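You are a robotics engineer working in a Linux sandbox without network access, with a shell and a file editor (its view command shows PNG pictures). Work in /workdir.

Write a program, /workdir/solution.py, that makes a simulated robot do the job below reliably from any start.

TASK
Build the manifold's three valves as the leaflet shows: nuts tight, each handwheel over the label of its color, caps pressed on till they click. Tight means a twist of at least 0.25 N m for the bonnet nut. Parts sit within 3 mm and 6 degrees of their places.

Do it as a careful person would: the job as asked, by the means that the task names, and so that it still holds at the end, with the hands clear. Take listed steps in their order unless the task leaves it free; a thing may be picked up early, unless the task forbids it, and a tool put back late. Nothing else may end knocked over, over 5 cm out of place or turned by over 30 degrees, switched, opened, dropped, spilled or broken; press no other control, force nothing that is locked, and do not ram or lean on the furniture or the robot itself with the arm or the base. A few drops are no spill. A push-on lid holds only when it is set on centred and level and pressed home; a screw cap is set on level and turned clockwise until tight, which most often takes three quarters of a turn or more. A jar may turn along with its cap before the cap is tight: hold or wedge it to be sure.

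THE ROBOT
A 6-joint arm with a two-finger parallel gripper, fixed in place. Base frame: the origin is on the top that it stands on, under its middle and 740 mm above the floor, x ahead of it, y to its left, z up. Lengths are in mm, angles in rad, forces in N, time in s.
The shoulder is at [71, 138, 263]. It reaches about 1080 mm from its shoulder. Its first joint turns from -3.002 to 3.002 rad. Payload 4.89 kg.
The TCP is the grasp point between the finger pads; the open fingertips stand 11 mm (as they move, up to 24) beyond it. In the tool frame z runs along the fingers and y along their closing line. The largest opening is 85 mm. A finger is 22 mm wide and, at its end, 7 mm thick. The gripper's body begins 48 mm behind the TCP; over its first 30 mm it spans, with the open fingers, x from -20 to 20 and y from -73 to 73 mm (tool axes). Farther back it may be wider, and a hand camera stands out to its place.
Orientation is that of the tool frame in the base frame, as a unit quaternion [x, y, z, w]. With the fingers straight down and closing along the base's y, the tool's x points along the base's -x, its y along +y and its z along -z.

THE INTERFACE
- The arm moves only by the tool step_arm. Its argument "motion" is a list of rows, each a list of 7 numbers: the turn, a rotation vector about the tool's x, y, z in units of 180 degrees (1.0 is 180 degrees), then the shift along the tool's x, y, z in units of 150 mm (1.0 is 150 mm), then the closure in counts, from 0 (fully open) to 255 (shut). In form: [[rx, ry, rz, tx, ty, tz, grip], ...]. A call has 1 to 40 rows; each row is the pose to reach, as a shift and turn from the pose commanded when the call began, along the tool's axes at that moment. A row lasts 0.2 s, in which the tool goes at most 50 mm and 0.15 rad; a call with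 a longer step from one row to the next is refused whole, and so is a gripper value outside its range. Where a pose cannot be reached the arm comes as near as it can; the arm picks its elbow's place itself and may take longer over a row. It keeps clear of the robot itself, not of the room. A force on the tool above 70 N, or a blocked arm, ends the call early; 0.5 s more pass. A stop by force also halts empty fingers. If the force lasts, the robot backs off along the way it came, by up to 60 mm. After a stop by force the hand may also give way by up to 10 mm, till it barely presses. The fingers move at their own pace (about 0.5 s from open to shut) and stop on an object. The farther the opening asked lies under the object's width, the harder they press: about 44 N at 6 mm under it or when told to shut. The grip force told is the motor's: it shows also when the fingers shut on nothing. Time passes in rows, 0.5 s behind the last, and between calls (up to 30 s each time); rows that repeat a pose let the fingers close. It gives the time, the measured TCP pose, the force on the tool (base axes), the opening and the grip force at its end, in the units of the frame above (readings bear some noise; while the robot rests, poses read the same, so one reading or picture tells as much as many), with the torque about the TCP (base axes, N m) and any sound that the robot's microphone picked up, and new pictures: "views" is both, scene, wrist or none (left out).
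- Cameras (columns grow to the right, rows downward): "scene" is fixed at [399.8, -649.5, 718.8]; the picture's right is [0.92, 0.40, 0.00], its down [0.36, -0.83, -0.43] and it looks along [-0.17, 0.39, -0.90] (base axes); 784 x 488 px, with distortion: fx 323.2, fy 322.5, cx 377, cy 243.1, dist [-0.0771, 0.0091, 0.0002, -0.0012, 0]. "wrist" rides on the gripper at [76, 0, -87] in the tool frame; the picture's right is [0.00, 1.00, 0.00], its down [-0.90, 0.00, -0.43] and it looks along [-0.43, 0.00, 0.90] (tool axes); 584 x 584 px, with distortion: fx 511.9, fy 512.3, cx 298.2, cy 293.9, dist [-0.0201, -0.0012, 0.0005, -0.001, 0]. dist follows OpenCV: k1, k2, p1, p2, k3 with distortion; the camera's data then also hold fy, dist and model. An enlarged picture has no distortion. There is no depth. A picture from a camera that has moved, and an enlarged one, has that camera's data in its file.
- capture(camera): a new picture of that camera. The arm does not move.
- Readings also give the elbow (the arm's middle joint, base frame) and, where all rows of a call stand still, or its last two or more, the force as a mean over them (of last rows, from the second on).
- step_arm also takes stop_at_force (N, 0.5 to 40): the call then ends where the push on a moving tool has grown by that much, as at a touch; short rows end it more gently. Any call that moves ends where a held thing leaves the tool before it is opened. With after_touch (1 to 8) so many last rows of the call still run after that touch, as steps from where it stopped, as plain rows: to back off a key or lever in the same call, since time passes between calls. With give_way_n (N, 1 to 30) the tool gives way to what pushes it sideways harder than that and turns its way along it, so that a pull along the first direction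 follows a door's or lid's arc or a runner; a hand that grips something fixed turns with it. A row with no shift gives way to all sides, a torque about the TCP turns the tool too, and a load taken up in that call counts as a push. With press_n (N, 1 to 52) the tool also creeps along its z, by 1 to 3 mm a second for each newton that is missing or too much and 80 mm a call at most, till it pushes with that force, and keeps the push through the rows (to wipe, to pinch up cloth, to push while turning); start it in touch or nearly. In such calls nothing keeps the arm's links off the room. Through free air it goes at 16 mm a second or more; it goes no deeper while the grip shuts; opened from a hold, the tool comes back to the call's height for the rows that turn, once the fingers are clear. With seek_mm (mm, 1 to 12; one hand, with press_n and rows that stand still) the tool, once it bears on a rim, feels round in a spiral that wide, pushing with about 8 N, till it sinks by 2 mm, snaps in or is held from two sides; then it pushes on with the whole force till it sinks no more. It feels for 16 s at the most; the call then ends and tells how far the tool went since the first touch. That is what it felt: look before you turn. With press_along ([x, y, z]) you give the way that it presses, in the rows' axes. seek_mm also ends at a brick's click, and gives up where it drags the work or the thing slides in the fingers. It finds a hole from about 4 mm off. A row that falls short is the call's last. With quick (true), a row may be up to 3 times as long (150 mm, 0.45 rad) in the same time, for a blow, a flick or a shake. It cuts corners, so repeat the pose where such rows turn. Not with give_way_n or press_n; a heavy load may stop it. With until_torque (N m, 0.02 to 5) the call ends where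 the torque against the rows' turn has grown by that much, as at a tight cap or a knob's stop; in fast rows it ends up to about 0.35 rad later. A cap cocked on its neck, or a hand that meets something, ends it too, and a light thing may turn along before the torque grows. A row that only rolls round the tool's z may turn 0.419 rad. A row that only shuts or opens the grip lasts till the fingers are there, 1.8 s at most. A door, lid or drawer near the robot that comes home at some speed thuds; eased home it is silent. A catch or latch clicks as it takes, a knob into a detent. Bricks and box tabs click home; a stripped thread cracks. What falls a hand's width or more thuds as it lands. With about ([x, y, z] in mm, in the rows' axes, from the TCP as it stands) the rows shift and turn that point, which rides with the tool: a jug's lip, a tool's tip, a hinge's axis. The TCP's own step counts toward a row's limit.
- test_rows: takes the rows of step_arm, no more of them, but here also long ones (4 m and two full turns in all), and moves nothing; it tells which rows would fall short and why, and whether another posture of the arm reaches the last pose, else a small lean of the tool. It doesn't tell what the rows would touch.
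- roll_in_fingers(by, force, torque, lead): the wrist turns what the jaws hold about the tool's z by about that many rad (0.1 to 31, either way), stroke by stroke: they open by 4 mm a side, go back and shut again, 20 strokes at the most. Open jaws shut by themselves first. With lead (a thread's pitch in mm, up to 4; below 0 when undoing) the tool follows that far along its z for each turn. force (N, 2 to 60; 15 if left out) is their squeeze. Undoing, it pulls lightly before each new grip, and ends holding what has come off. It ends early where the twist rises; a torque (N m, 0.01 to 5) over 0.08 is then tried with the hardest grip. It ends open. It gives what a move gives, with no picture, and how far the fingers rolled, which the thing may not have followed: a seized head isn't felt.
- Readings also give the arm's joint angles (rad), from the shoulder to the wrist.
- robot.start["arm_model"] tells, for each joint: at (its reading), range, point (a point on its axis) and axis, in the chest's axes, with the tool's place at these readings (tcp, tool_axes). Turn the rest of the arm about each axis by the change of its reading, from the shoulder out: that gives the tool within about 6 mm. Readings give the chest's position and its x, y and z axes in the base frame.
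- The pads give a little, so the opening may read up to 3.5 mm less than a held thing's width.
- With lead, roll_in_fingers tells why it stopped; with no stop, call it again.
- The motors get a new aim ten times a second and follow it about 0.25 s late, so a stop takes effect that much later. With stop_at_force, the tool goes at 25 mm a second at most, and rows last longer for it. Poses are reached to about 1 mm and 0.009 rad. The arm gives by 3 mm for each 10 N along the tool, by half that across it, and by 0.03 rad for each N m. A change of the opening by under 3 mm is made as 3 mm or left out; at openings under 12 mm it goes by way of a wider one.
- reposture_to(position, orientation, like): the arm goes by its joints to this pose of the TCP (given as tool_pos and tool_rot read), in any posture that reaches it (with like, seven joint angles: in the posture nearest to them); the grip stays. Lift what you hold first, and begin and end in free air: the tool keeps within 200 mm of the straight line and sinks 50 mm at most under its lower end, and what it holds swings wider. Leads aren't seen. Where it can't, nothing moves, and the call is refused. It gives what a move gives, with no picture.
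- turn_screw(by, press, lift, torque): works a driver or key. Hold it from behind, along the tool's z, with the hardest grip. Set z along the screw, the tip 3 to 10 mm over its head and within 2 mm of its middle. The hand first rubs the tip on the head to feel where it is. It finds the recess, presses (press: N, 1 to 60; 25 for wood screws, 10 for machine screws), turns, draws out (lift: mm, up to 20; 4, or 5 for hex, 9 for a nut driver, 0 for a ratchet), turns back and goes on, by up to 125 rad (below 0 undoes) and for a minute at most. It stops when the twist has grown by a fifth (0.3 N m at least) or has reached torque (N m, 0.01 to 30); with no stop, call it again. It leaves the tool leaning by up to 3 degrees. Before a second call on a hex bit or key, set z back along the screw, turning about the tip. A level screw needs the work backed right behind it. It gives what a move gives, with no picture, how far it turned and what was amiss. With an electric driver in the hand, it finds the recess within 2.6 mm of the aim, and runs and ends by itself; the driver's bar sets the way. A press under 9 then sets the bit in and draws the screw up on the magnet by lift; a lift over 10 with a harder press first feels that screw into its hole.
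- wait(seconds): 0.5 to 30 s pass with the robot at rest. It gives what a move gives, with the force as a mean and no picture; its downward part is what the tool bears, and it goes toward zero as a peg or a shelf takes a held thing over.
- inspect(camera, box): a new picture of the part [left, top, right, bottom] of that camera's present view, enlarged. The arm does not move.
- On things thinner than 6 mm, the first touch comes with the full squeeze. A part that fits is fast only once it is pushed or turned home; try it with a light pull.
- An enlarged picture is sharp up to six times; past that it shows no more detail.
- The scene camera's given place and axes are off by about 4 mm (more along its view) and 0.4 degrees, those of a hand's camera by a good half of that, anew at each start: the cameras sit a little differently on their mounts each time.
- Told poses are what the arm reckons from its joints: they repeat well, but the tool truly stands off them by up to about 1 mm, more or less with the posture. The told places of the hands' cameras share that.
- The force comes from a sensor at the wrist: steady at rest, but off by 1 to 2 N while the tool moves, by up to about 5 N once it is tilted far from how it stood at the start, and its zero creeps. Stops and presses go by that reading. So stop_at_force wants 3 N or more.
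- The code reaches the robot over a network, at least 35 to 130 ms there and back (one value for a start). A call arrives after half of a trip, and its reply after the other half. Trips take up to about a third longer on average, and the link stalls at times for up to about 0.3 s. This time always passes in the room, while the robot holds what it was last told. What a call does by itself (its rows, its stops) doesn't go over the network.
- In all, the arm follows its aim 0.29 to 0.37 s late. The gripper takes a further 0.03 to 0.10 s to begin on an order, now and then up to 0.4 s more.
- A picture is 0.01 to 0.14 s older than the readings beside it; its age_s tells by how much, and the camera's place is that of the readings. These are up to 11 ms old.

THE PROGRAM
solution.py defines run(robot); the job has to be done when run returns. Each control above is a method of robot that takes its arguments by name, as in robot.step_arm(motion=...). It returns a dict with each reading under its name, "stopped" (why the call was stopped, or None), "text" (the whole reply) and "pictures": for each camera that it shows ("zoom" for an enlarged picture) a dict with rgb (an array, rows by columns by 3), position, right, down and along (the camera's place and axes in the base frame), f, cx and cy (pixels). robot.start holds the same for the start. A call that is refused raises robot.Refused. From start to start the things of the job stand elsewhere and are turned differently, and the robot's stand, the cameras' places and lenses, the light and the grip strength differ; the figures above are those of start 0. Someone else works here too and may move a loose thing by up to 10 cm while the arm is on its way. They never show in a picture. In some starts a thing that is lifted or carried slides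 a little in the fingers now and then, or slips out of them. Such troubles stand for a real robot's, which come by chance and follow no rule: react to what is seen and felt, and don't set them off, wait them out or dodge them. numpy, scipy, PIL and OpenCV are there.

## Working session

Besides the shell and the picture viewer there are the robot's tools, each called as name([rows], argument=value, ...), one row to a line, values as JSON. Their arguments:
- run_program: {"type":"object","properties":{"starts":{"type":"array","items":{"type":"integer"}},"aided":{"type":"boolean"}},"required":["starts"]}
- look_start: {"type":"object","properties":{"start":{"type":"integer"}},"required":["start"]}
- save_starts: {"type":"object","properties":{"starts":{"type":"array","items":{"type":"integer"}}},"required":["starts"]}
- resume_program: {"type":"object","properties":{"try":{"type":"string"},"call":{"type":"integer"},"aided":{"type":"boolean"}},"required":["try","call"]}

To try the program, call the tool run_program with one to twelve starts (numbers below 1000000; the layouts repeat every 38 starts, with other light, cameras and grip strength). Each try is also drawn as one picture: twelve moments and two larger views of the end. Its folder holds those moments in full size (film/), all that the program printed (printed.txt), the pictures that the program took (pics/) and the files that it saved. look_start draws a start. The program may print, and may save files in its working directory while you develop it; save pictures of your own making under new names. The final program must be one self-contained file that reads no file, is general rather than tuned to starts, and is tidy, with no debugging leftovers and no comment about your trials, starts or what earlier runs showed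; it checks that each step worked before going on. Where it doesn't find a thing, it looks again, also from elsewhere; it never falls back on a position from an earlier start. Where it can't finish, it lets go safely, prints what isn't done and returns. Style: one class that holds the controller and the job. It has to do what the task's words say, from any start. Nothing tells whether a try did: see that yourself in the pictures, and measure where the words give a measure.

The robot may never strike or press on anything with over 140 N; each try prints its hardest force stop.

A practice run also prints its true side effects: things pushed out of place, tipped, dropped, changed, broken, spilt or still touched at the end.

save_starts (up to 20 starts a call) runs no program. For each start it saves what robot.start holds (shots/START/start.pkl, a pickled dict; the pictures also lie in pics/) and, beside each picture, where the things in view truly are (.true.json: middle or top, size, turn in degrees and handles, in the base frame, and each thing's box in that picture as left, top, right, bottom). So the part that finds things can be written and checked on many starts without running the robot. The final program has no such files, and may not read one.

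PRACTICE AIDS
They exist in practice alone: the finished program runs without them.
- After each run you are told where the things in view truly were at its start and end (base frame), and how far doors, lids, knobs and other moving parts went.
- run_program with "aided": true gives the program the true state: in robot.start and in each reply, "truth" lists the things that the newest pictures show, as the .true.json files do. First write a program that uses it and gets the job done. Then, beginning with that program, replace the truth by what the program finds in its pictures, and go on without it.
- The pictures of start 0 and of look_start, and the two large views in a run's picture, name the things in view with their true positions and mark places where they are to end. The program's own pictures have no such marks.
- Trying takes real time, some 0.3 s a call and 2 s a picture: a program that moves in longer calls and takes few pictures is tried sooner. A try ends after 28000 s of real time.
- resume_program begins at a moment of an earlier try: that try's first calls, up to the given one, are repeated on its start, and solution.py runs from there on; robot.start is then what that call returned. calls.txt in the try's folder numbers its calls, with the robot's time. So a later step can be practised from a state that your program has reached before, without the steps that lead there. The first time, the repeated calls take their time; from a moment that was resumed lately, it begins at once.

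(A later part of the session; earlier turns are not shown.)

```bash
cd /workdir; cat src/f_job.py
```

```text
    # ------------------------------------------------------------------ picking

    def backed(self, poses, ways):
        """The poses after the ways back from them; the turns are about the middle of the pads."""
        along, up, yaw, lean = ways.reshape(-1, 4).T
        poses = np.broadcast_to(poses, ways.shape[:-1] + (4, 4)).reshape(-1, 4, 4)
        axes = self.turn("z", yaw) @ poses[:, :3, :3] @ self.turn("y", lean)
        pads = poses[:, :3, 3] + (12 - along[:, None]) * poses[:, :3, 2] + up[:, None] * UP
        return self.make_pose(pads - 12 * axes[..., 2], axes).reshape(ways.shape[:-1] + (4, 4))

    def best_stations(self, poses, awkward, opening, ignore, ways, least=1.0, twisting=False):
        """Yields (posture, pose, station): the easiest of the poses, each with a free station a short way back from it.

        The hand keeps the least gap on that way. With twisting, ways on which it also turns are tried as well.
        """
        flipped = np.repeat([False, True], len(poses))
        poses = np.concatenate([poses, poses])
        postures = self.posture(poses, flipped)
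        gaps = self.clearance(postures, opening, ignore)
        moved = np.abs(postures[:, 5] - self.posture(self.pose)[5])
        span = np.hypot(postures[:, 1], postures[:, 2])
        cost = (np.tile(awkward, 2) + 30 * flipped + 25 * (flipped != self.flipped)
                + 3 * moved + 3 * np.abs(postures[:, 5])
                + np.clip(25 + span - self.longest, 0, None) + 0.6 * np.clip(200 - span, 0, None))
        best = [index for index in np.argsort(cost + self.tightness(gaps))[:300] if gaps[index] > least]
        if not best:
            return
        ways = np.repeat(np.array(ways, float)[:, None], 300 if twisting else len(best), 1)
        best = np.resize(best, ways.shape[1])
        poses, postures, flipped, cost, gaps = (values[best] for values in (poses, postures, flipped, cost, gaps))
        if twisting:
            twists = self.random.uniform([-30, 28, -0.2, -0.2], [35, 40, 0.2, 0.2], (40, len(best), 4))
            twists[..., 1] += twists[..., 0] * poses[:, 2, 2]
            ways = np.concatenate([ways, twists])
        stages = self.posture(np.array([self.backed(poses, share * ways) for share in (0.3, 0.6, 1)]), flipped)
        stands, stations = stages[-1], self.backed(poses, ways)
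        smooth = np.abs(stands[..., 5] - postures[:, 5]) < 1
        room = np.minimum(self.clearance(stages, opening, ignore).min(0), gaps) * smooth
        cost = cost + self.tightness(room) + 8 * np.minimum(np.arange(len(ways)), 6)[:, None]
        for _ in range(8):
            way, index = np.unravel_index(np.argmin(np.where(room > least, cost, np.inf)), cost.shape)
            if room[way, index] <= least:
                return
            yield stands[way, index], poses[index], stations[way, index]
            room[np.linalg.norm((stands - stands[way, index]) * METRIC, axis=-1) < 60] = 0

    @staticmethod
    def tightness(gaps):
        return 0.8 * np.clip(16 - gaps, 0, None) ** 2

    @staticmethod
    def rest_costs(kind, swing):
        """For a part swung that far in the fingers, how good each of LEANS is for setting it down.

        Upright is best. An overturned part gets there by way of its side.
        """
        tilt = np.abs(np.angle(np.exp(1j * (np.asarray(swing)[..., None] - LEANS))))
        cost = np.select([tilt <= SHAPES[kind].tips, np.abs(tilt - 1.53) < 0.06, tilt > np.pi - 0.2],
                         [80 * tilt, 150.0, 400.0], np.inf)
        return cost + 30 * np.abs(LEANS) + 200 * np.clip(np.abs(LEANS - 0.15) - 0.85, 0, None), tilt

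    def grasps(self, part, grip, tight):
        """Poses whose pads lie well on the part's sides, clear of what it rests on, and how awkward each is.

        For a tight corner there are more of them, also with only the pads' ends or edges on the part.
        """
        spin, swing = np.radians(list(product(range(0, 360, 5), range(-180, 180, 3 if tight else 6)))).T
        axes = part.pose[:3, :3] @ self.tool_axes(spin, swing)
        usable = (axes[:, 2, 2] < -np.cos(1.17)) & (np.abs(axes[:, 2, 1]) < 0.45)
        axes, swing = axes[usable], swing[usable]
        across, deep = np.array(list(product(np.arange(-10, 10.1, 1), np.arange(0, 16.1, 0.5)))).T
        sin, cos = np.sin(swing)[:, None], np.cos(swing)[:, None]
        middle, half = np.mean(grip.band), np.ptp(grip.band) / 2
        covered = sum((np.abs(across + along * sin) < 10.5) & (deep + along * cos > 0)
                      for along in np.linspace(-half, half, 15)) * half / 7.5

        def lowest_tip(up):
            x, y, z = np.split(up, 3, 1)
            return -across * x + deep * z - 11 * np.abs(x) - grip.width / 2 * np.abs(y)

        centre = self.apply(part.pose, [0, 0, middle])
        over_floor = centre[2] - part.pose[2, 3] + self.depth(part.kind, part.pose[2, 2]) + lowest_tip(axes[:, 2])
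        over_hold = middle + lowest_tip(np.c_[sin, 0 * sin, -cos]) - grip.hold
        sticks_out = np.clip(-over_hold, 0, None) * (5.0 if grip.band[0] else 0.7 * (cos > -0.3))
        if grip.band[0]:  # a finger that leans across the collar under the band would close on that instead
            drop = grip.hold - middle
            crossing = [np.minimum(11 - np.abs(across + drop * sin + out * cos), deep + drop * cos - out * sin)
                        for out in np.linspace(-10.5, 10.5, 7)]
            sticks_out += 15 * np.clip(np.max(crossing, 0), 0, None)
        merit = np.where(over_floor >= 2.4, covered - sticks_out - 0.15 * np.abs(across) - 0.02 * deep, -99)
        biases = [0] + tight * [-np.abs(across - 5), -np.abs(across + 5), across - 1.5 * deep, -across - 1.5 * deep]
        best = np.concatenate([(merit + bias * (merit > 3) - 99 * (merit < 3)).argmax(1) for bias in biases])
        row = np.arange(len(best)) % len(axes)
        axes, swing, merit = axes[row], swing[row], merit[row, best]
        on_pad = np.c_[across[best], 0 * best, self.tip_reach(grip.width) - deep[best]]
        poses = self.make_pose(centre - (axes @ on_pad[..., None])[..., 0], axes)
        lean = np.arccos(np.clip(-axes[:, 2, 2], -1, 1))
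        eyes = poses[:, :3, 3] + axes @ (self.camera[:3, 3] - [0, 0, 75])
        hidden = np.clip(0.6 * SHAPES[part.kind].radius - self.sight_gap(eyes, self.middle(part), [part]), 0, 12)
        awkward = (20 * (lean > 0.05) + 55 * lean + 150 * np.abs(axes[:, 2, 1]) + 8 * np.clip(7 - merit, 0, None)
                   + self.rest_costs(part.kind, swing)[0].min(1) + 6 * hidden + np.abs(across[best]))
        for tried in self.misses_at(part):
            awkward += 70 * ((axes * tried).sum((1, 2)) > 2.5)
        good = (merit > 1) & np.isfinite(awkward)
        return poses[good], awkward[good]

    def hover_over(self, part):
        """Goes to where the part can be seen and gripped; returns the grip, its pose and the station back from it."""
        grips = [SHAPES[part.kind]] + SPARE_GRIPS.get(part.kind, []) * int(part.pose[2, 2] < 0.7)
        for grip, tight in product(grips, (False, True)):
            self.opening = grip.width + (9 if tight else 15)
            for posture, grasp, station in self.best_stations(*self.grasps(part, grip, tight), self.opening, [part],
                                                              WAYS_BACK, 1.0 if tight else 3.0, tight):
                self.note("station", tight, grip.width, posture, np.degrees(np.arccos(min(1, -grasp[2, 2]))), (station - grasp)[:3, 3])
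                if self.travel(posture, then=[grasp], views="wrist"):
                    return Record(grip=grip, grasp=grasp, station=station)
        return None

    def holding(self):
        return self.held is not None and self.reading["width"] > 3.5

    def swing(self):
        """How far the held part's axis is turned away from the fingers, about their closing line."""
        return np.arctan2(self.held.in_hand[0, 2], -self.held.in_hand[2, 2])

    def misses_at(self, part):
        """The tool's axes in the failed attempts on the part where it lies now."""
        return [axes for point, axes in self.misses if np.linalg.norm(point - self.middle(part)) < 12]

    def pick(self, part):
        """Takes the part up if it lies as planned for; else its record is brought up to date for another go."""
        planned, middle, misses = part.pose, self.middle(part), len(self.misses_at(part))
        plan = self.hover_over(part) if misses < 4 else None
        if plan is None:
            self.note("NOWAY", part.kind, planned[:3, 3])
            self.misses += [(middle, np.zeros((3, 3)))] * 2
            if misses:
                self.rake(part)
            self.look_for(part)
            return
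        if not self.pinpoint(part):
            self.note("MOVED", part.kind, planned[:3, 3])
            self.misses.append((middle, plan.grasp[:3, :3]))
            self.look_for(part)
            return
        grasp, station = part.pose @ np.linalg.inv(planned) @ np.array([plan.grasp, plan.station])
        way = self.between(grasp, station, (0, 0.3, 0.6, 0.85))
        if (np.linalg.norm((grasp - plan.grasp)[:3, 3]) > 8 or planned[:3, 2] @ part.pose[:3, 2] < 0.98
                or self.clearance(self.posture(np.array(way)), self.opening, [part]).min() < -1):
            self.note("REPLAN", part.kind, planned[:3, 3], part.pose[:3, 3], part.pose[2, 2])
            self.misses.append((middle, np.zeros((3, 3))))
            return
        self.line(way[-1], rest=1)
        opening = self.opening
        if self.line(grasp, step=5, stop_at_force=6):
            self.jaws(0, rest=1)
            if abs(self.reading["width"] - plan.grip.width) < 6:
                self.held = part
                part.in_hand = np.linalg.inv(self.pose) @ part.pose
                part.in_hand[1, 3] -= self.apply(part.in_hand, [0, 0, np.mean(plan.grip.band)])[1]
        if self.held is None:
            self.note("NOTHELD", self.reading["width"])
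            self.misses.append((middle, grasp[:3, :3]))
            self.jaws(max(opening, self.reading["width"] + 4))
        self.withdraw(station)

    def rake(self, part):
        """Drags a part that can't be gripped where it lies into the open, with the shut fingers on its top."""
        shape = SHAPES[part.kind]
        grasps = self.grasps(part, shape, False)[0]
        shifts = np.vstack([self.circle(length, 0, 12) for length in (45, 90)])
        tracks = shifts[:, None] * np.linspace(0.15, 1, 8)[:, None]
        blocks = self.limits + self.solids([part]) + ([] if self.floor_at(self.middle(part)) else self.floors)
        free = np.min([self.distance(self.middle(part) + tracks, block).min(1) for block in blocks], 0)
        rooms = [self.clearance(self.posture(self.shifted(grasps, shift), False), shape.width + 15, [part]).max()
                 for shift in shifts]
        gains = np.minimum(rooms, 2 * (free - shape.radius) + 15) - 0.05 * np.linalg.norm(shifts, axis=1)
        rolling = np.abs(shifts @ np.cross(UP, part.pose[:3, 2])) / np.linalg.norm(shifts, axis=1)
        gains *= 1 - 0.9 * rolling
        yaw, lean, roll = self.random.uniform(0, [2 * np.pi, 1.1, 2 * np.pi], (4000, 3)).T
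        axes = self.tool_axes(yaw, lean) @ self.turn("z", roll)
        tips = np.c_[np.clip(axes[:, 2, :2] / 0.2, -1, 1) * [-11, -7], np.full(len(axes), self.tip_reach(0))]
        touches = self.make_pose([*self.middle(part)[:2], self.top_of(part)] - (axes @ tips[..., None])[..., 0], axes)
        self.opening = 0.0
        retreats = [(0, 50, 0, 0), (0, 25, 0, 0)]
        for posture, touch, _ in self.best_stations(touches, 60 * lean, 0.0, [part], retreats, 4.0):
            way = self.posture(self.make_pose(touch[:3, 3] + tracks, touch[:3, :3]), posture[4] > np.pi / 2)
            usable = np.where(self.clearance(way, 0.0, [part]).min(1) > 3, gains, 0.0)
            shift = shifts[usable.argmax()]
            self.note("rake", posture, shift, usable.max())
            if usable.max() > 0 and self.travel(posture, then=[touch, self.shifted(touch, shift)]):
                self.drag(shift, touch[2, 3] - 0.55 * (self.top_of(part) - self.floor_at(self.middle(part))))
                part.pose = self.shifted(part.pose, shift)
                return

    def drag(self, shift, lowest):
        """Draws what lies under the fingertips along in short legs, as long as it is felt above that height."""
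        legs = round(np.linalg.norm(shift) / 11)
        for _ in range(legs):
            if self.line(self.shifted(self.pose, (lowest - self.pose[2, 3]) * UP), step=2, rest=1, stop_at_force=4):
                break
            self.nudge((self.reading["force"][2] - 7) * GIVE * UP, step=1.5)
            self.nudge(shift / legs, step=2, give_way_n=15)
        self.withdraw(self.shifted(self.pose, 28 * UP))

    def let_go(self):
        part = self.held
        self.jaws(SHAPES[part.kind].width + 15)
        part.pose, self.held = self.pose @ part.in_hand, None

    def set_down(self):
        """Sets the held part on a free spot of the bench, as nearly upright as its hold allows."""
        part, shape = self.held, SHAPES[self.held.kind]
        costs = self.rest_costs(part.kind, self.swing())[0]
        leans = np.flatnonzero(costs < costs.min() + 60)
        spots = self.free_spots()
        spot, lean, yaw = np.array(list(product(range(len(spots)), leans, range(0, 360, 15)))).T
        axes = self.tool_axes(np.radians(yaw), LEANS[lean])
        placed = self.make_pose([0, 0, 0], axes) @ part.in_hand
        tips = self.tip_reach(shape.width) * axes[:, 2, 2] - 11 * np.abs(axes[:, 2, 0])
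        lowest = np.minimum(placed[:, 2, 3] - self.depth(part.kind, placed[:, 2, 2]), tips - 1)
        poses = self.make_pose(spots[spot] - np.c_[placed[:, :2, 3], lowest], axes)
        awkward = costs[lean] + 3 * spot
        for posture, pose, station in self.best_stations(poses, awkward, shape.width + 15, [part], [(0, 60, 0, 0)]):
            arrived = self.travel(posture, then=[pose])
            if not self.holding():
                return
            if arrived:
                swing = self.swing()
                self.measure_hold()
                if abs(self.swing() - swing) < max(0.07, shape.tips / 3):
                    self.line(self.shifted(pose, 16 * UP), step=15)
                    self.line(self.shifted(pose, -8 * UP), step=3, stop_at_force=4)
                    self.let_go()
                    self.withdraw(station)
                    self.look_for(part)
                return

    def free_spots(self):
        """Points of the bench in front of the manifold with nothing near, the handiest first."""
        spots = self.on_manifold(*np.array(list(product(np.arange(-240, 241, 30), np.arange(-220, -119, 25)))).T)
        room = np.min([self.distance(spots + 8 * UP, block) for block in self.obstacles()], 0)
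        reach = np.linalg.norm((spots - self.base)[:, :2], axis=1)
        cost = np.clip(90 - room, 0, None) + 0.3 * np.clip(np.abs(reach - 590) - 70, 0, None)
        return spots[np.argsort(cost)[:8]]

    # ------------------------------------------------------------------ fitting

    def held_foot(self):
        return (self.pose @ self.held.in_hand)[:3, 3]

    def fit_to_mount(self):
        """Whether the part sits in the fingers so that it can go onto a valve as it is."""
        shape, swing = SHAPES[self.held.kind], self.swing()
        tips = np.array([[x, 0, self.tip_reach(shape.width)] for x in (-11, 11)])
        heights = self.apply(np.linalg.inv(self.held.in_hand), tips)[:, 2]
        return abs(swing) < 0.45 and shape.hold - 4 < heights.min() and heights.mean() < shape.band[1] - 2

    def carrying(self, valve, height, spin):
        """The tool's pose that has the held part upright on the valve's axis, its foot at that height."""
        return self.make_pose([*valve.neck[:2], height], self.turn("z", spin)) @ np.linalg.inv(self.held.in_hand)

    def spin(self):
        x_axis = (self.pose @ self.held.in_hand)[:3, 0]
        return np.arctan2(x_axis[1], x_axis[0])

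    def carry_to(self, valve):
        """Brings the held part over the valve; says whether it is there."""
        shape = SHAPES[self.held.kind]
        poses = self.carrying(valve, shape.seat, np.radians(np.arange(0, 360, 10)))
        retreats = [(0, shape.entry + 16 + shape.height / 2 - shape.seat, 0, 0)]
        for posture, pose, _ in self.best_stations(poses, np.zeros(len(poses)), shape.width + 15, [valve, self.held],
                                                   retreats):
            arrived = self.travel(posture, then=[pose])
            if arrived or not self.holding():
                return self.holding()
        return False

    def press(self, force, seek=False):
        """Pushes straight down with that force, giving way sideways or feeling for the hole; then eases off."""
        options = {"seek_mm": 3} if seek else {"give_way_n": 1}
        self.send([self.pose] * 9, press_n=force, press_along=(-self.pose[2, :3]).tolist(), **options)
        load = self.reading["force"][2] - 2
        if load > 1:
            self.nudge(GIVE * load * UP, step=1.5)

    def set_on(self, valve, seek):
        """Lowers the held part onto the valve; says whether it is far enough on to be let go."""
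        shape, spin = SHAPES[self.held.kind], self.spin()
        self.line(self.carrying(valve, shape.entry + 14, spin), step=5, rest=1, stop_at_force=6)
        self.line(self.carrying(valve, shape.entry + 6, spin), step=5, rest=1, stop_at_force=6)
        for push in range(3 if seek else 2):
            if not self.holding():
                return False
            if push == 0:
                self.line(self.carrying(valve, shape.seat + 1, spin), step=3, stop_at_force=5)
            else:
                self.press(shape.push, seek=push == 2)
                self.line(self.shifted(self.pose, (shape.seat - self.held_foot()[2]) * UP), step=3, stop_at_force=5)
            self.note("lowered", self.held_foot() - valve.neck * [1, 1, 0])
            if self.held_foot()[2] < shape.on and self.holding():
                return True
        self.withdraw(self.shifted(self.pose, (shape.entry + 24 - self.held_foot()[2]) * UP))
        return False

    def over_valve(self, valve, height):
        """The upright pose on the valve's axis that is nearest to the present one."""
        across = self.pose[:3, 1]
        return self.make_pose([*valve.neck[:2], height], self.tool_axes(np.arctan2(across[0], -across[1])))

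    def go_over(self, valve):
        """Brings the empty hand over the valve; says whether it is there."""
        poses = self.make_pose([*valve.neck[:2], 180], self.tool_axes(np.radians(np.arange(0, 360, 15))))
        stations = self.best_stations(poses, np.zeros(len(poses)), self.opening, [], [(0, 20, 0, 0)])
        return any(self.travel(posture) for posture, _, _ in stations)

    def feel_top(self, valve, kind, force=0):
        """Touches the part's top with the fingertips, and presses if asked; returns how far it stands over its seat."""
        shape = SHAPES[kind]
        home = shape.seat + shape.height + self.tip_reach(shape.span)
        clear = max(home + 24, 176)
        self.withdraw(self.shifted(self.pose, (clear - self.pose[2, 3]) * UP))
        self.opening = shape.span
        self.line(self.over_valve(valve, clear), rest=3)
        self.line(self.over_valve(valve, clear - 4), rest=1)
        self.line(self.over_valve(valve, home - 5), step=4, stop_at_force=5)
        if force and self.pose[2, 3] > home + (-3 if kind == "cap" else 1):
            self.press(force)
        height = self.pose[2, 3] - home
        self.note("height", kind, height)
        self.withdraw(self.over_valve(valve, clear))
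        return height

    def screw_down(self, valve, foot):
        """Turns the nut until the twist asked for is reached; says whether it was."""
        self.opening = SHAPES["nut"].width + 15
        self.line(self.over_valve(valve, max(self.pose[2, 3], 110)), step=15, rest=3)
        self.line(self.over_valve(valve, foot + 3 + self.tip_reach(SHAPES["nut"].width)), step=5, stop_at_force=6)
        for _ in range(4):
            self.reading = self.robot.roll_in_fingers(by=28, force=20, torque=NUT_TORQUE, lead=1.6)
            self.opening = self.reading["width"]
            if "torque asked" in self.reading["text"]:
                return True
        return False

    def fasten(self, valve, kind):
        """Makes the part on the valve fast and checks it by touch; returns whether it is home, None if it is gone."""
        tight = kind != "nut"
        for force in (25, 38, 50, 50, 50, 50):
            height = self.feel_top(valve, kind, force * (kind != "nut"))
            if height < -2.4:
                return None
            if tight and height < 1.8 and (kind != "cap" or "snap" in self.heard or "click" in self.heard):
                return True
            if kind == "nut":
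                tight = self.screw_down(valve, SHAPES["nut"].seat + height)
        return False

    def fit(self, valve, tries):
        """Puts the held part on the valve; says whether it was let go there."""
        part = self.held
        if not self.carry_to(valve):
            return False
        if not (self.measure_hold() or tries > 2) or not self.fit_to_mount():
            return False
        self.heard = ""
        if not self.set_on(valve, seek=tries > 0):
            return False
        self.let_go()
        self.forget(part)
        return True

    # ------------------------------------------------------------------ the job

    def choose(self, kind, valve):
        """The handiest part for this step. Looks the bench over again, also from elsewhere, if none is known."""
        def fitting():
            return [part for part in self.parts
                    if part.kind == kind and part.colour in (None, valve.colour) and len(self.misses_at(part)) < 8]

        self.comb_bench(fitting)
        return min(fitting(), default=None,
                   key=lambda part: np.linalg.norm(part.pose[:3, 3] - valve.neck) + 400 * len(self.misses_at(part)))

    def build(self, kind, valve):
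        """One step of the leaflet on one valve; returns whether the part is home, None if none got onto the valve."""
        tries = 0
        for _ in range(60):
            if self.held is not None and not self.holding():
                self.note("DROPPED", self.pose[:3, 3])
                self.look_after_drop()
            elif self.held is None:
                part = self.choose(kind, valve)
                if part is None:
                    return self.fasten(valve, kind) if self.go_over(valve) else None
                self.note("pick", kind, part.pose[:3, 3], part.pose[2, 2])
                self.pick(part)
            elif not self.fit_to_mount() or tries % 3 == 2:
                self.note("SETDOWN", tries, self.swing())
                tries += tries % 3 == 2
                self.set_down()
            elif self.fit(valve, tries):
                home = self.fasten(valve, kind)
                if home is not None:
                    return home
                self.note("GONE")
            else:
                self.note("RETRY")
                tries += 1
        return None

    def prepare(self):
        """Finds the manifold, what stands round it, and the loose parts."""
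        self.find_manifold()
        shots = []
        for points in (LOOKS, MORE_LOOKS):
            shots += self.look_round(points)
            if self.map_room(shots):
                self.measure_necks()
                if self.map_room(shots):
                    for x, y in LOOKS:
                        self.inspect_bench(self.on_manifold(x, y))
                    self.note("parts", len(self.parts), *[part.kind for part in self.parts])
                    return
        raise RuntimeError("the leaflet was not found, so the room behind the manifold is unknown")

    def assemble(self):
        """The leaflet's steps in their order. A valve on which a step fails gets no later parts.

        A valve that only lacked a part has a second turn, when the bench is emptier.
        """
        self.prepare()
        for _ in range(2):
            self.misses = []
            for (step, (kind, shape)), valve in product(enumerate(SHAPES.items()), self.valves):
                if len(valve.done) == step and not valve.stuck:
                    home = self.build(kind, valve)
                    valve.done += [kind] if home else []
                    valve.stuck = home is False
                    valve.outline.append((shape.radius, shape.seat + shape.height))
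                    self.empty_hand()

    def empty_hand(self):
        """Sets down what is still held: on a free spot, or else on whatever is straight below."""
        for _ in range(3):
            if self.holding():
                self.set_down()
        if self.holding():
            above = self.pose
            self.nudge(-above[2, 3] * UP, step=5, stop_at_force=4)
            self.let_go()
            self.withdraw(above)
        self.held = None

    def stand_clear(self):
        """Ends with the hand empty and high over the work."""
        self.empty_hand()
        if self.frame is not None:
            self.look_at(self.frame[:3, 3], 450.0)

    def report(self):
        if not self.valves:
            print("Not done: all three valves")
        for valve in self.valves:
            if len(valve.done) < len(SHAPES):
                print(f"Not done on the {valve.colour} valve:", ", ".join(list(SHAPES)[len(valve.done):]))

    def run(self):
        for stage in (self.assemble, self.stand_clear):
            try:
                stage()
            except Exception as trouble:
                print("Stopped:", repr(trouble))
        self.report()
```

```bash
cd /workdir; S=400 python3 pv.py 051_start13 723 724 754 755; cat src/a_head.py
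```

```text
"""Builds the manifold's three valves in the leaflet's order: cartridges, nuts, covers, handwheels, caps.

The hand's camera finds the manifold, what stands round it and the loose parts. Each part is measured in a close
picture, gripped, looked at again in the fingers, set on its valve, made fast, and checked by touch. A part that has
moved, slid or fallen is looked for afresh and, if need be, stood upright first.

Lengths are in mm, angles in rad, forces in N. A pose is a 4 x 4 matrix in the base frame.
"""
from itertools import islice, permutations, product
from types import SimpleNamespace as Record

import cv2
import numpy as np
from scipy.ndimage import minimum_filter1d
from scipy.optimize import least_squares
from scipy.spatial.transform import Rotation

UP = np.array([0.0, 0.0, 1.0])
COLOURS = ("red", "green", "blue")

# The manifold, in its own frame: origin on the bench under the middle neck, x along the pipe.
PITCH = 95.0
NECKS = (-PITCH, 0.0, PITCH)
NECK_TOP = 84.0
NECK_RINGS = (11.25, 13.6)
LABEL_Y, LABEL_Z = -44.0, 14.0

# The parts, in the leaflet's order. Heights on a part count from its foot.
#   profile, soft   its section as (radius, height) corners, and which of them show no sharp rim
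#   dome            the corner that shows only where it forms the outline
#   lobes           how far its six lobes stand out
#   rests           the tilts, in degrees, at which it lies still
#   tips            let go at up to this tilt, it settles upright
#   width, band     what the pads close on, and between which heights
#   hold            the fingertips stay over this height on it
#   entry, on, seat height of its foot where it first meets the valve, where it stays by itself, and at home
#   push            the most that it is pushed with while in the fingers
#   span            the opening for touching its top
SHAPES = {
    "cartridge": Record(
        profile=[(0, 0), (9, 0), (10.2, 1.7), (10.1, 4.1), (10, 6), (9.8, 18.4), (12.9, 18.4), (12.9, 22), (8, 22.1),
                 (8, 39.1), (7, 40.1), (4.4, 39.9), (4.5, 56), (3, 56), (3, 63.1), (2, 64.1), (0, 64)],
        soft=(1, 9, 12, 13), dome=None, lobes=0.0, rests=(0, 86, 104), tips=0.06, width=16.0, band=(22, 40), hold=23.0,
        entry=84.0, on=76.0, seat=66.0, push=40, span=0.0),
    "nut": Record(
        profile=[(15.3, 0.3), (18.8, 0), (19.2, 0.5), (19.2, 15.5), (18.5, 16), (8.65, 16), (8.45, 12.3), (15.3, 12)],
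        soft=(2, 3, 7), dome=None, lobes=0.0, rests=(0, 90, 180), tips=0.5, width=39.0, band=(0, 16), hold=2.5,
        entry=130.0, on=85.0, seat=76.0, push=10, span=22.0),
    "cover": Record(
        profile=[(21.3, 0), (23.8, -0.2), (23.9, 18.8), (22.6, 20.3), (8.65, 21.85), (8.6, 18), (21.3, 18)],
        soft=(2, 6), dome=None, lobes=0.0, rests=(0, 90, 180), tips=0.5, width=48.0, band=(0, 19), hold=2.5,
        entry=130.0, on=79.0, seat=74.0, push=10, span=22.0),
    "wheel": Record(
        profile=[(5.5, 0), (22.3, 0.4), (25.2, 3.1), (25.2, 12.35), (20.3, 15.8), (4.7, 15.5), (4.7, 1.7)],
        soft=(), dome=None, lobes=2.0, rests=(0, 90, 180), tips=0.5, width=52.5, band=(0, 16), hold=2.5,
        entry=130.0, on=116.0, seat=106.0, push=14, span=22.0),
    "cap": Record(
        profile=[(4.05, 0), (9.05, 0.2), (9, 13.1), (6.5, 15.6), (0, 16), (0, 8), (3.2, 8), (3.2, 0.8)],
        soft=(), dome=3, lobes=0.0, rests=(0, 90, 180), tips=0.25, width=18.0, band=(0, 13), hold=3.5,
        entry=130.0, on=126.0, seat=122.0, push=14, span=0.0),
}
for _shape in SHAPES.values():
    _shape.profile = np.array(_shape.profile, float)
    _shape.radius, _shape.height = _shape.profile.max(0) + (_shape.lobes, 0)

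# A cartridge that lies with its body in a corner can still be taken out by its foot.
SPARE_GRIPS = {"cartridge": [Record(width=23.0, band=(0, 18), hold=-20.0)]}
PROPPED = (28, 56, 124, 152)  # tilts, in degrees, to try for a part that leans on something
NUT_TORQUE = 0.45  # N m
GIVE = 0.42  # how far the arm's aim lies past the tool for each newton that it presses with
TONES = {"brass": ("nut", "cartridge"), "grey": ("cover", "cap"), **{colour: ("wheel",) for colour in COLOURS}}
WHITE = (-0.19, 0.28)  # how much warmer and how much cooler than the bench's wood a white thing looks

# A leaflet is a folded card: half its width and depth, and its ridge as (back from its middle, height).
CARD, RIDGE = (211.0, 96.0), (52.0, 267.0)
HOLDER, HOLDER_HOLES = (23.0, 86.0, 9.0), (-56.0, 0.0, 56.0)  # the cartridge holder's half sizes, and its holes
PLAN = np.arange(-900.0, 901.0, 3.0)  # the cells of a plan of the bench

# Points round the manifold to look at, and further ones for when those don't suffice.
LOOKS = ((260, -150), (320, 190), (0, 130), (-320, 170), (-300, -130), (-20, -140))
MORE_LOOKS = ((-130, 20), (130, 20), (-460, 10), (-470, 270), (400, 50), (-160, -290), (120, -290), (-430, -290))

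# Views of the necks as (neck under the hand, height, roll), and further ones for when those don't suffice.
NECK_VIEWS = (
    [(1, 210, -1.55), (1, 210, 1.55), (1, 120, 1.55), (1, 120, -1.55),
     (0, 120, -1.55), (0, 120, 1.55), (2, 120, 1.55), (2, 120, -1.55)],
    list(product(range(3), [150], (-2.3, 0.0, 2.3))),
)

LEANS = np.radians(np.arange(-48, 67, 6))  # the hand's lean over the bench; below 0 the camera is underneath

# Ways back from a grasp: (along the fingers, upward, turn about the vertical, turn about the closing line).
WAYS_BACK = [(75, 0, 0, 0), (40, 40, 0, 0), (0, 65, 0, 0), (40, 0, 0, 0), (20, 22, 0, 0), (0, 35, 0, 0)]

# How far the fingertips stand beyond the TCP, by opening.
TIP_REACH = ([0, 16, 32, 42, 52, 65, 85], [24.0, 23.9, 23.1, 22.0, 20.4, 17.4, 10.6])
METRIC = np.array([500.0, 1.0, 1.0, 260.0, 260.0, 100.0])  # mm moved per unit of each number of a posture
MAST = np.array([-81.0, -178.0])  # the post on the robot's own mounting plate


class ValveBuilder:
    """The controller and the job."""

    def __init__(self, robot):
        self.robot = robot
        self.reading = robot.start
        self.opening = 85.0
        self.measure_arm(robot.start["arm_model"], robot.start["chest position"])
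        self.mount = np.linalg.inv(self.pose) @ self.told_place(robot.start["pictures"]["wrist"])
        self.camera = self.mount
        self.wood = {}
        self.frame = None
        self.valves = []
        self.parts = []
        self.floors, self.furniture, self.limits = [], [], []
        self.mast = self.column(MAST, 26, 1000)
        self.held = None
        self.misses = []  # (where, with which tool axes) a part could not be taken
        self.last_lost = np.zeros(3)  # where a part was last looked for
        self.heard = ""  # the sounds since a part was last brought to a valve
        self.random = np.random.default_rng(0)

    # ------------------------------------------------------------------ geometry

    @staticmethod
    def make_pose(position, axes=np.eye(3)):
        pose = np.zeros(np.broadcast_shapes(np.shape(position)[:-1], np.shape(axes)[:-2]) + (4, 4))
        pose[..., :3, :3], pose[..., :3, 3], pose[..., 3, 3] = axes, position, 1.0
        return pose

    @staticmethod
    def turn(axis, angle):
        return Rotation.from_euler(axis, angle).as_matrix()

    @staticmethod
    def apply(pose, points):
        return np.asarray(points, float) @ pose[:3, :3].T + pose[:3, 3]

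    @staticmethod
    def shifted(pose, shift):
        pose = pose.copy()
        pose[..., :3, 3] += shift
        return pose

    def tool_axes(self, yaw, lean=0.0):
        """Fingers down with the camera toward yaw; a positive lean points them to the camera's side."""
        return self.turn("z", yaw) @ np.diag([1.0, -1.0, -1.0]) @ self.turn("y", lean)

    def on_manifold(self, x, y, z=0.0):
        return self.apply(self.frame, np.stack(np.broadcast_arrays(x, y, z), -1))

    def in_manifold_frame(self, points):
        return self.apply(np.linalg.inv(self.frame), points)
```

View /tmp/s.png

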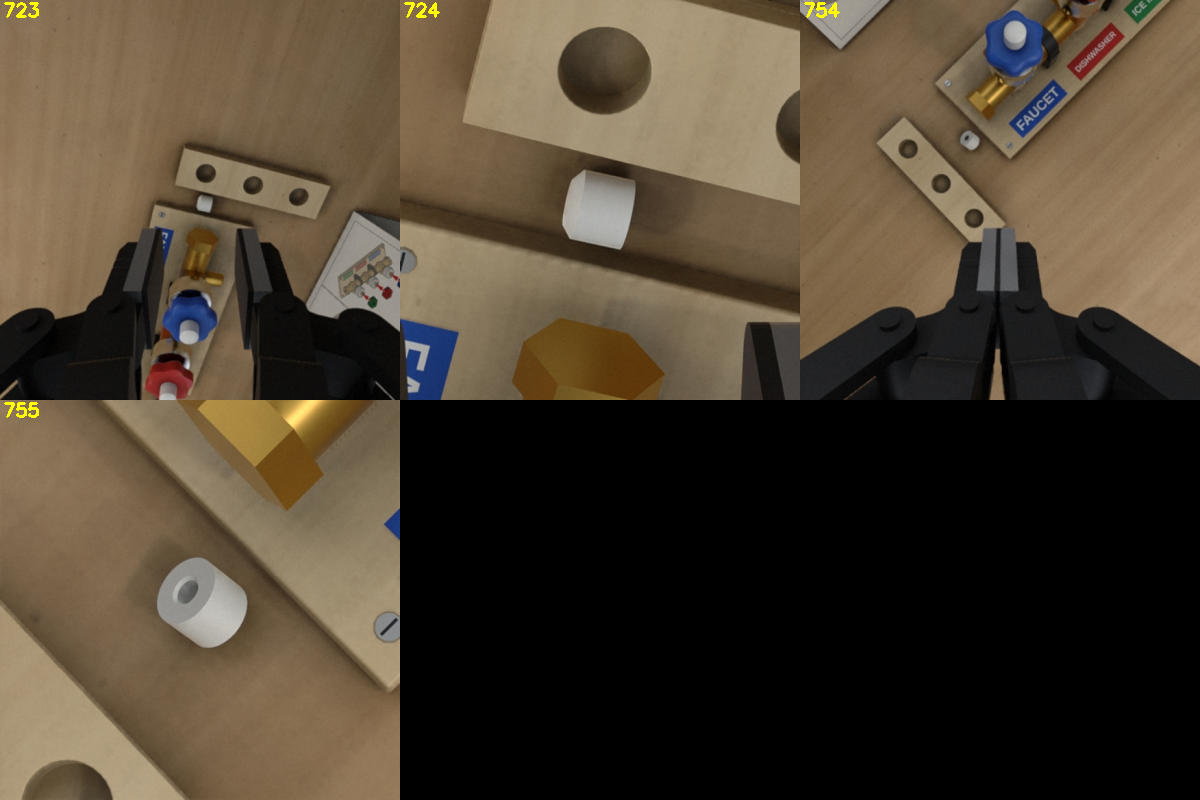

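```bash
cd /workdir; cat t37.py | head -40; cat src/e_room.py
```

```text
from off import *
import cv2,time
exec(source('a_head,b_arm,c_cam,d_fit,e_room,e_parts,e_watch,f_job'))
def setup(d):
    class Rb: start=start_of(d)
    class B(ValveBuilder):
        def note(s,*a): pass
    b=B(Rb); ks=[]
    with open(d+'/keep.pkl','rb') as f:
        while True:
            try: ks.append(pickle.load(f))
            except EOFError: break
    b.camera=np.linalg.inv(ks[-1]['tool'])@ks[-1]['cam']; b.wood['wrist']=ks[-1]['wood']
    n=np.array(ast.literal_eval([l for l in open(d+'/log.txt') if l.startswith('# necks')][-1][8:]))
    al=n[2]-n[0]; b.set_manifold(b.make_pose([*n[1,:2],0],b.turn('z',np.arctan2(al[1],al[0]))),('blue','red','green'))
    return b
if __name__=='__main__':
  for d in sys.argv[1:]:
    d='runs/'+d; b=setup(d); rows=[]
    for e in events(d):
        if 'zoom' in e['fn']: continue
        sh=shot_of(b,e); g=b.tones(sh)['grey']
        pts=b.on_manifold(*np.meshgrid(np.arange(-135,136,1.),np.arange(-56,-31,1.)),14)
        hid=b.covered(sh,b.solids()+[b.column(v.neck,30,140) for v in b.valves]).astype(np.float32)
        v=b.lookup(sh,np.where(hid>0,np.float32(np.nan),g),pts)
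        if np.isfinite(v).mean()<0.3: continue
        dist=np.linalg.norm(b.frame[:3,3]-sh.pose[:3,3])
        bl=cv2.GaussianBlur(np.nan_to_num(v),(0,0),3)
        cap=np.linalg.norm(pts[...,:2]-[404,-257],axis=-1)<20
        rows.append((e['i'],round(dist),round(float(bl[~cap].max()),2),round(float(bl[cap].max()),2) if cap.any() and np.isfinite(v[cap]).mean()>.8 else None))
    print(d,' '.join('%d:%d/%.2f/%s'%r for r in rows))

    # ------------------------------------------------------------------ the room

    def look_round(self, points):
        """Pictures of the bench, taken from high up while the room behind the manifold is still unknown."""
        self.limits = [self.by_manifold((0, 560, 145), (1500, 500, 145)),
                       self.by_manifold((0, 860, 700), (1500, 500, 700)),
                       self.by_manifold((0, 0, 75), (1500, 1500, 75))]
        shots = [self.look_at(self.on_manifold(x, y)) for x, y in points]
        return [shot for shot in shots if shot is not None]

    def fingers(self, shot):
        """An image that is 1 where the picture shows the fingers."""
        if shot.fingers is None:
            shot.fingers = np.zeros(shot.rgb.shape[:2], np.float32)
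            tip, half = self.tip_reach(shot.opening), shot.opening / 2
            pad = [(11.5, half + y, tip - z) for y, z in ((0, -0.5), (7.5, -0.5), (22, 30), (22, 45), (0, 45))]
            links = [(19, half + y, tip - 42) for y in (-2, 26)] + [(19, y, -62) for y in (0, 56 + half / 3)]
            for outline, side in product((pad, links), (-1, 1)):
                corners = np.vstack([np.array(outline) * (face, side, 1) for face in (-1, 1)])
                pixels = self.project(shot, self.apply(shot.tool, corners)).astype(np.int32)
                cv2.fillConvexPoly(shot.fingers, cv2.convexHull(pixels), 1.0)
        return shot.fingers

    def covered(self, shot, blocks):
        """Where the picture shows the hand or one of the blocks."""
        mask = cv2.dilate(self.fingers(shot).astype(np.uint8), np.ones((15, 15)))
        for block in blocks:
            corners = self.grid(block.half, np.clip(block.half // 12, 2, 20).astype(int))
            points = self.apply(block.pose, (corners[:, None] + self.circle(block.rounding + 3, 0, 12)).reshape(-1, 3))
            points = points[(points - shot.pose[:3, 3]) @ shot.pose[:3, 2] > 15]
            if len(points):
                cv2.fillConvexPoly(mask, cv2.convexHull(self.project(shot, points).astype(np.int32)), 1)
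        return mask > 0

    def plan_views(self, shots, image, height):
        """Each shot's image as it would look from straight above, in the manifold's frame; NaN where hidden."""
        points = self.on_manifold(*np.meshgrid(PLAN, PLAN), height)
        views = []
        for shot in shots:
            self.tones(shot)
            shot.pose = shot.tool @ self.camera
            values = np.where(self.covered(shot, self.solids(self.parts)), np.float32(np.nan), image(shot))
            views.append(self.lookup(shot, values, points))
        return np.array(views)

    def find_border(self, views, outline, allowed, limit):
        """The pose in the manifold's frame at which the views are most clearly higher inside the outline than outside.

        The outline is [x, y, outward x, outward y] for each of its points. None if it shows at no allowed cell.
        """
        tried = np.argwhere(allowed)
        best = (0.28, None)
        for yaw in np.radians(np.arange(-8, 8.1, 1)) if len(tried) else ():
            point, out = (np.reshape(outline, (-1, 2, 2)) @ self.turn("z", yaw)[:2, :2].T).transpose(1, 0, 2)[..., ::-1]
            inner, outer = (np.clip(tried[:, None] + np.round((point + side * out) / 3).astype(int), 0, len(PLAN) - 1)
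                            for side in (-1, 1))
            contrast = views[:, inner[..., 0], inner[..., 1]] - views[:, outer[..., 0], outer[..., 1]]
            scores = np.nan_to_num(np.clip(contrast, -limit, limit)).mean(2).sum(0) / limit
            ties = tried[scores > scores.max() - 0.02 * abs(scores.max())].mean(0)
            pose = self.make_pose([*(PLAN[0] + 3 * ties[::-1]), 0], self.turn("z", yaw))
            best = max(best, (scores.max(), pose), key=lambda item: item[0])
        return best[1]

    def map_room(self, shots):
        """Measures the leaflets, the walls and the other things on the bench; says whether a leaflet was found."""
        self.furniture, self.floors = [], [self.by_manifold((0, 0, LABEL_Z / 2), (161, 63.5, LABEL_Z / 2))]
        grey = np.fmin.reduce(self.plan_views(shots, lambda shot: shot.cool - shot.warm, 0.0), keepdims=True)
        self.furniture = self.leaflets(grey)
        if not self.furniture:
            return False
        self.limits = [self.by_manifold((1100, 0, 80), (500, 300, 80))] + self.walls(grey)
        self.floors += self.holders(shots)
        self.furniture += self.clutter(shots)
        return True

    def leaflets(self, grey):
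        """Both faces and the footprint of each folded card that stands behind the manifold."""
        x, y = np.meshgrid(PLAN, PLAN)
        wide, deep = CARD
        card = [(along, -deep, 0, -5) for along in np.linspace(10 - wide, wide - 10, 24)]
        card += [(side * wide, along, side * 5, 0) for side in (-1, 1) for along in np.linspace(8 - deep, deep - 8, 12)]
        behind, blocks = (y > 190) & (y < 340) & (x > -350), []
        for _ in range(3):
            pose = self.find_border(grey, card, behind, 0.15)
            if pose is None:
                break
            behind &= np.abs(x - pose[0, 3]) > 2 * wide
            pose = self.frame @ pose
            for foot in (-deep, deep):
                run, rise = RIDGE[0] - foot, RIDGE[1]
                blocks.append(self.block(self.apply(pose, [0, foot + run / 2, rise / 2]),
                                         [wide + 2, np.hypot(run, rise) / 2, 4], 0,
                                         pose[:3, :3] @ self.turn("x", np.arctan2(rise, run))))
            blocks.append(self.block(pose[:3, 3], [wide, deep, 1], 0, pose[:3, :3]))
        return blocks

    def walls(self, grey):
        """Blocks beyond the bench's rear and left edges."""
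        x, y = np.meshgrid(PLAN, PLAN)
        rear = self.find_border(grey, [(at, 0, 0, -8) for at in range(-600, 601, 15)], (x == 0) & (y > 320), 0.15)
        left = self.find_border(grey, [(0, at, 8, 0) for at in range(-300, 301, 15)], (y == 0) & (x < -470), 0.15)
        sides = ((rear, (0, 502, 500), (1500, 500, 500)), (rear, (0, 488, 830), (1500, 500, 500)),
                 (left, (-505, 0, 500), (500, 1500, 500)))
        return [self.block(self.apply(self.frame @ pose, centre), half, 0, (self.frame @ pose)[:3, :3])
                for pose, centre, half in sides if pose is not None]

    def holders(self, shots):
        """The cartridge holder, known by its row of dark holes, if it stands beside the manifold."""
        x, y = np.meshgrid(PLAN, PLAN)
        dark = self.plan_views(shots, lambda shot: -shot.light, 2 * HOLDER[2])
        holes = [(*(11 * out[:2] + (0, at)), *(4 * out[:2])) for at in HOLDER_HOLES for out in self.circle(1, 0, 8)]
        pose = self.find_border(dark, holes, (np.abs(np.abs(x) - 260) < 80) & (np.abs(y) < 130), 0.4)
        if pose is None:
            return []
        pose = self.frame @ pose
        return [self.block(pose[:3, 3] + HOLDER[2] * UP, HOLDER, 0, pose[:3, :3])]

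    def clutter(self, shots):
        """Columns over the things on the bench that are too large to be parts."""
        grey = np.fmin.reduce(self.plan_views(shots, lambda shot: shot.cool - shot.warm, 0.0))
        points = self.on_manifold(*np.meshgrid(PLAN, PLAN), 5.0)
        taken = (np.nan_to_num(grey) > 0.15) & np.all([self.distance(points, block) > 10 for block in self.limits], 0)
        taken = cv2.morphologyEx(taken.astype(np.uint8), cv2.MORPH_OPEN, np.ones((3, 3)))
        columns = []
        for contour in cv2.findContours(taken, cv2.RETR_EXTERNAL, cv2.CHAIN_APPROX_SIMPLE)[0]:
            centre, radius = cv2.minEnclosingCircle(PLAN[contour[:, 0]].astype(np.float32))
            if 55 < radius < 110 and 9 * cv2.contourArea(contour) > 1.4 * radius ** 2:
                columns.append(self.column(self.on_manifold(*centre), radius + 2, 40))
        return columns
```

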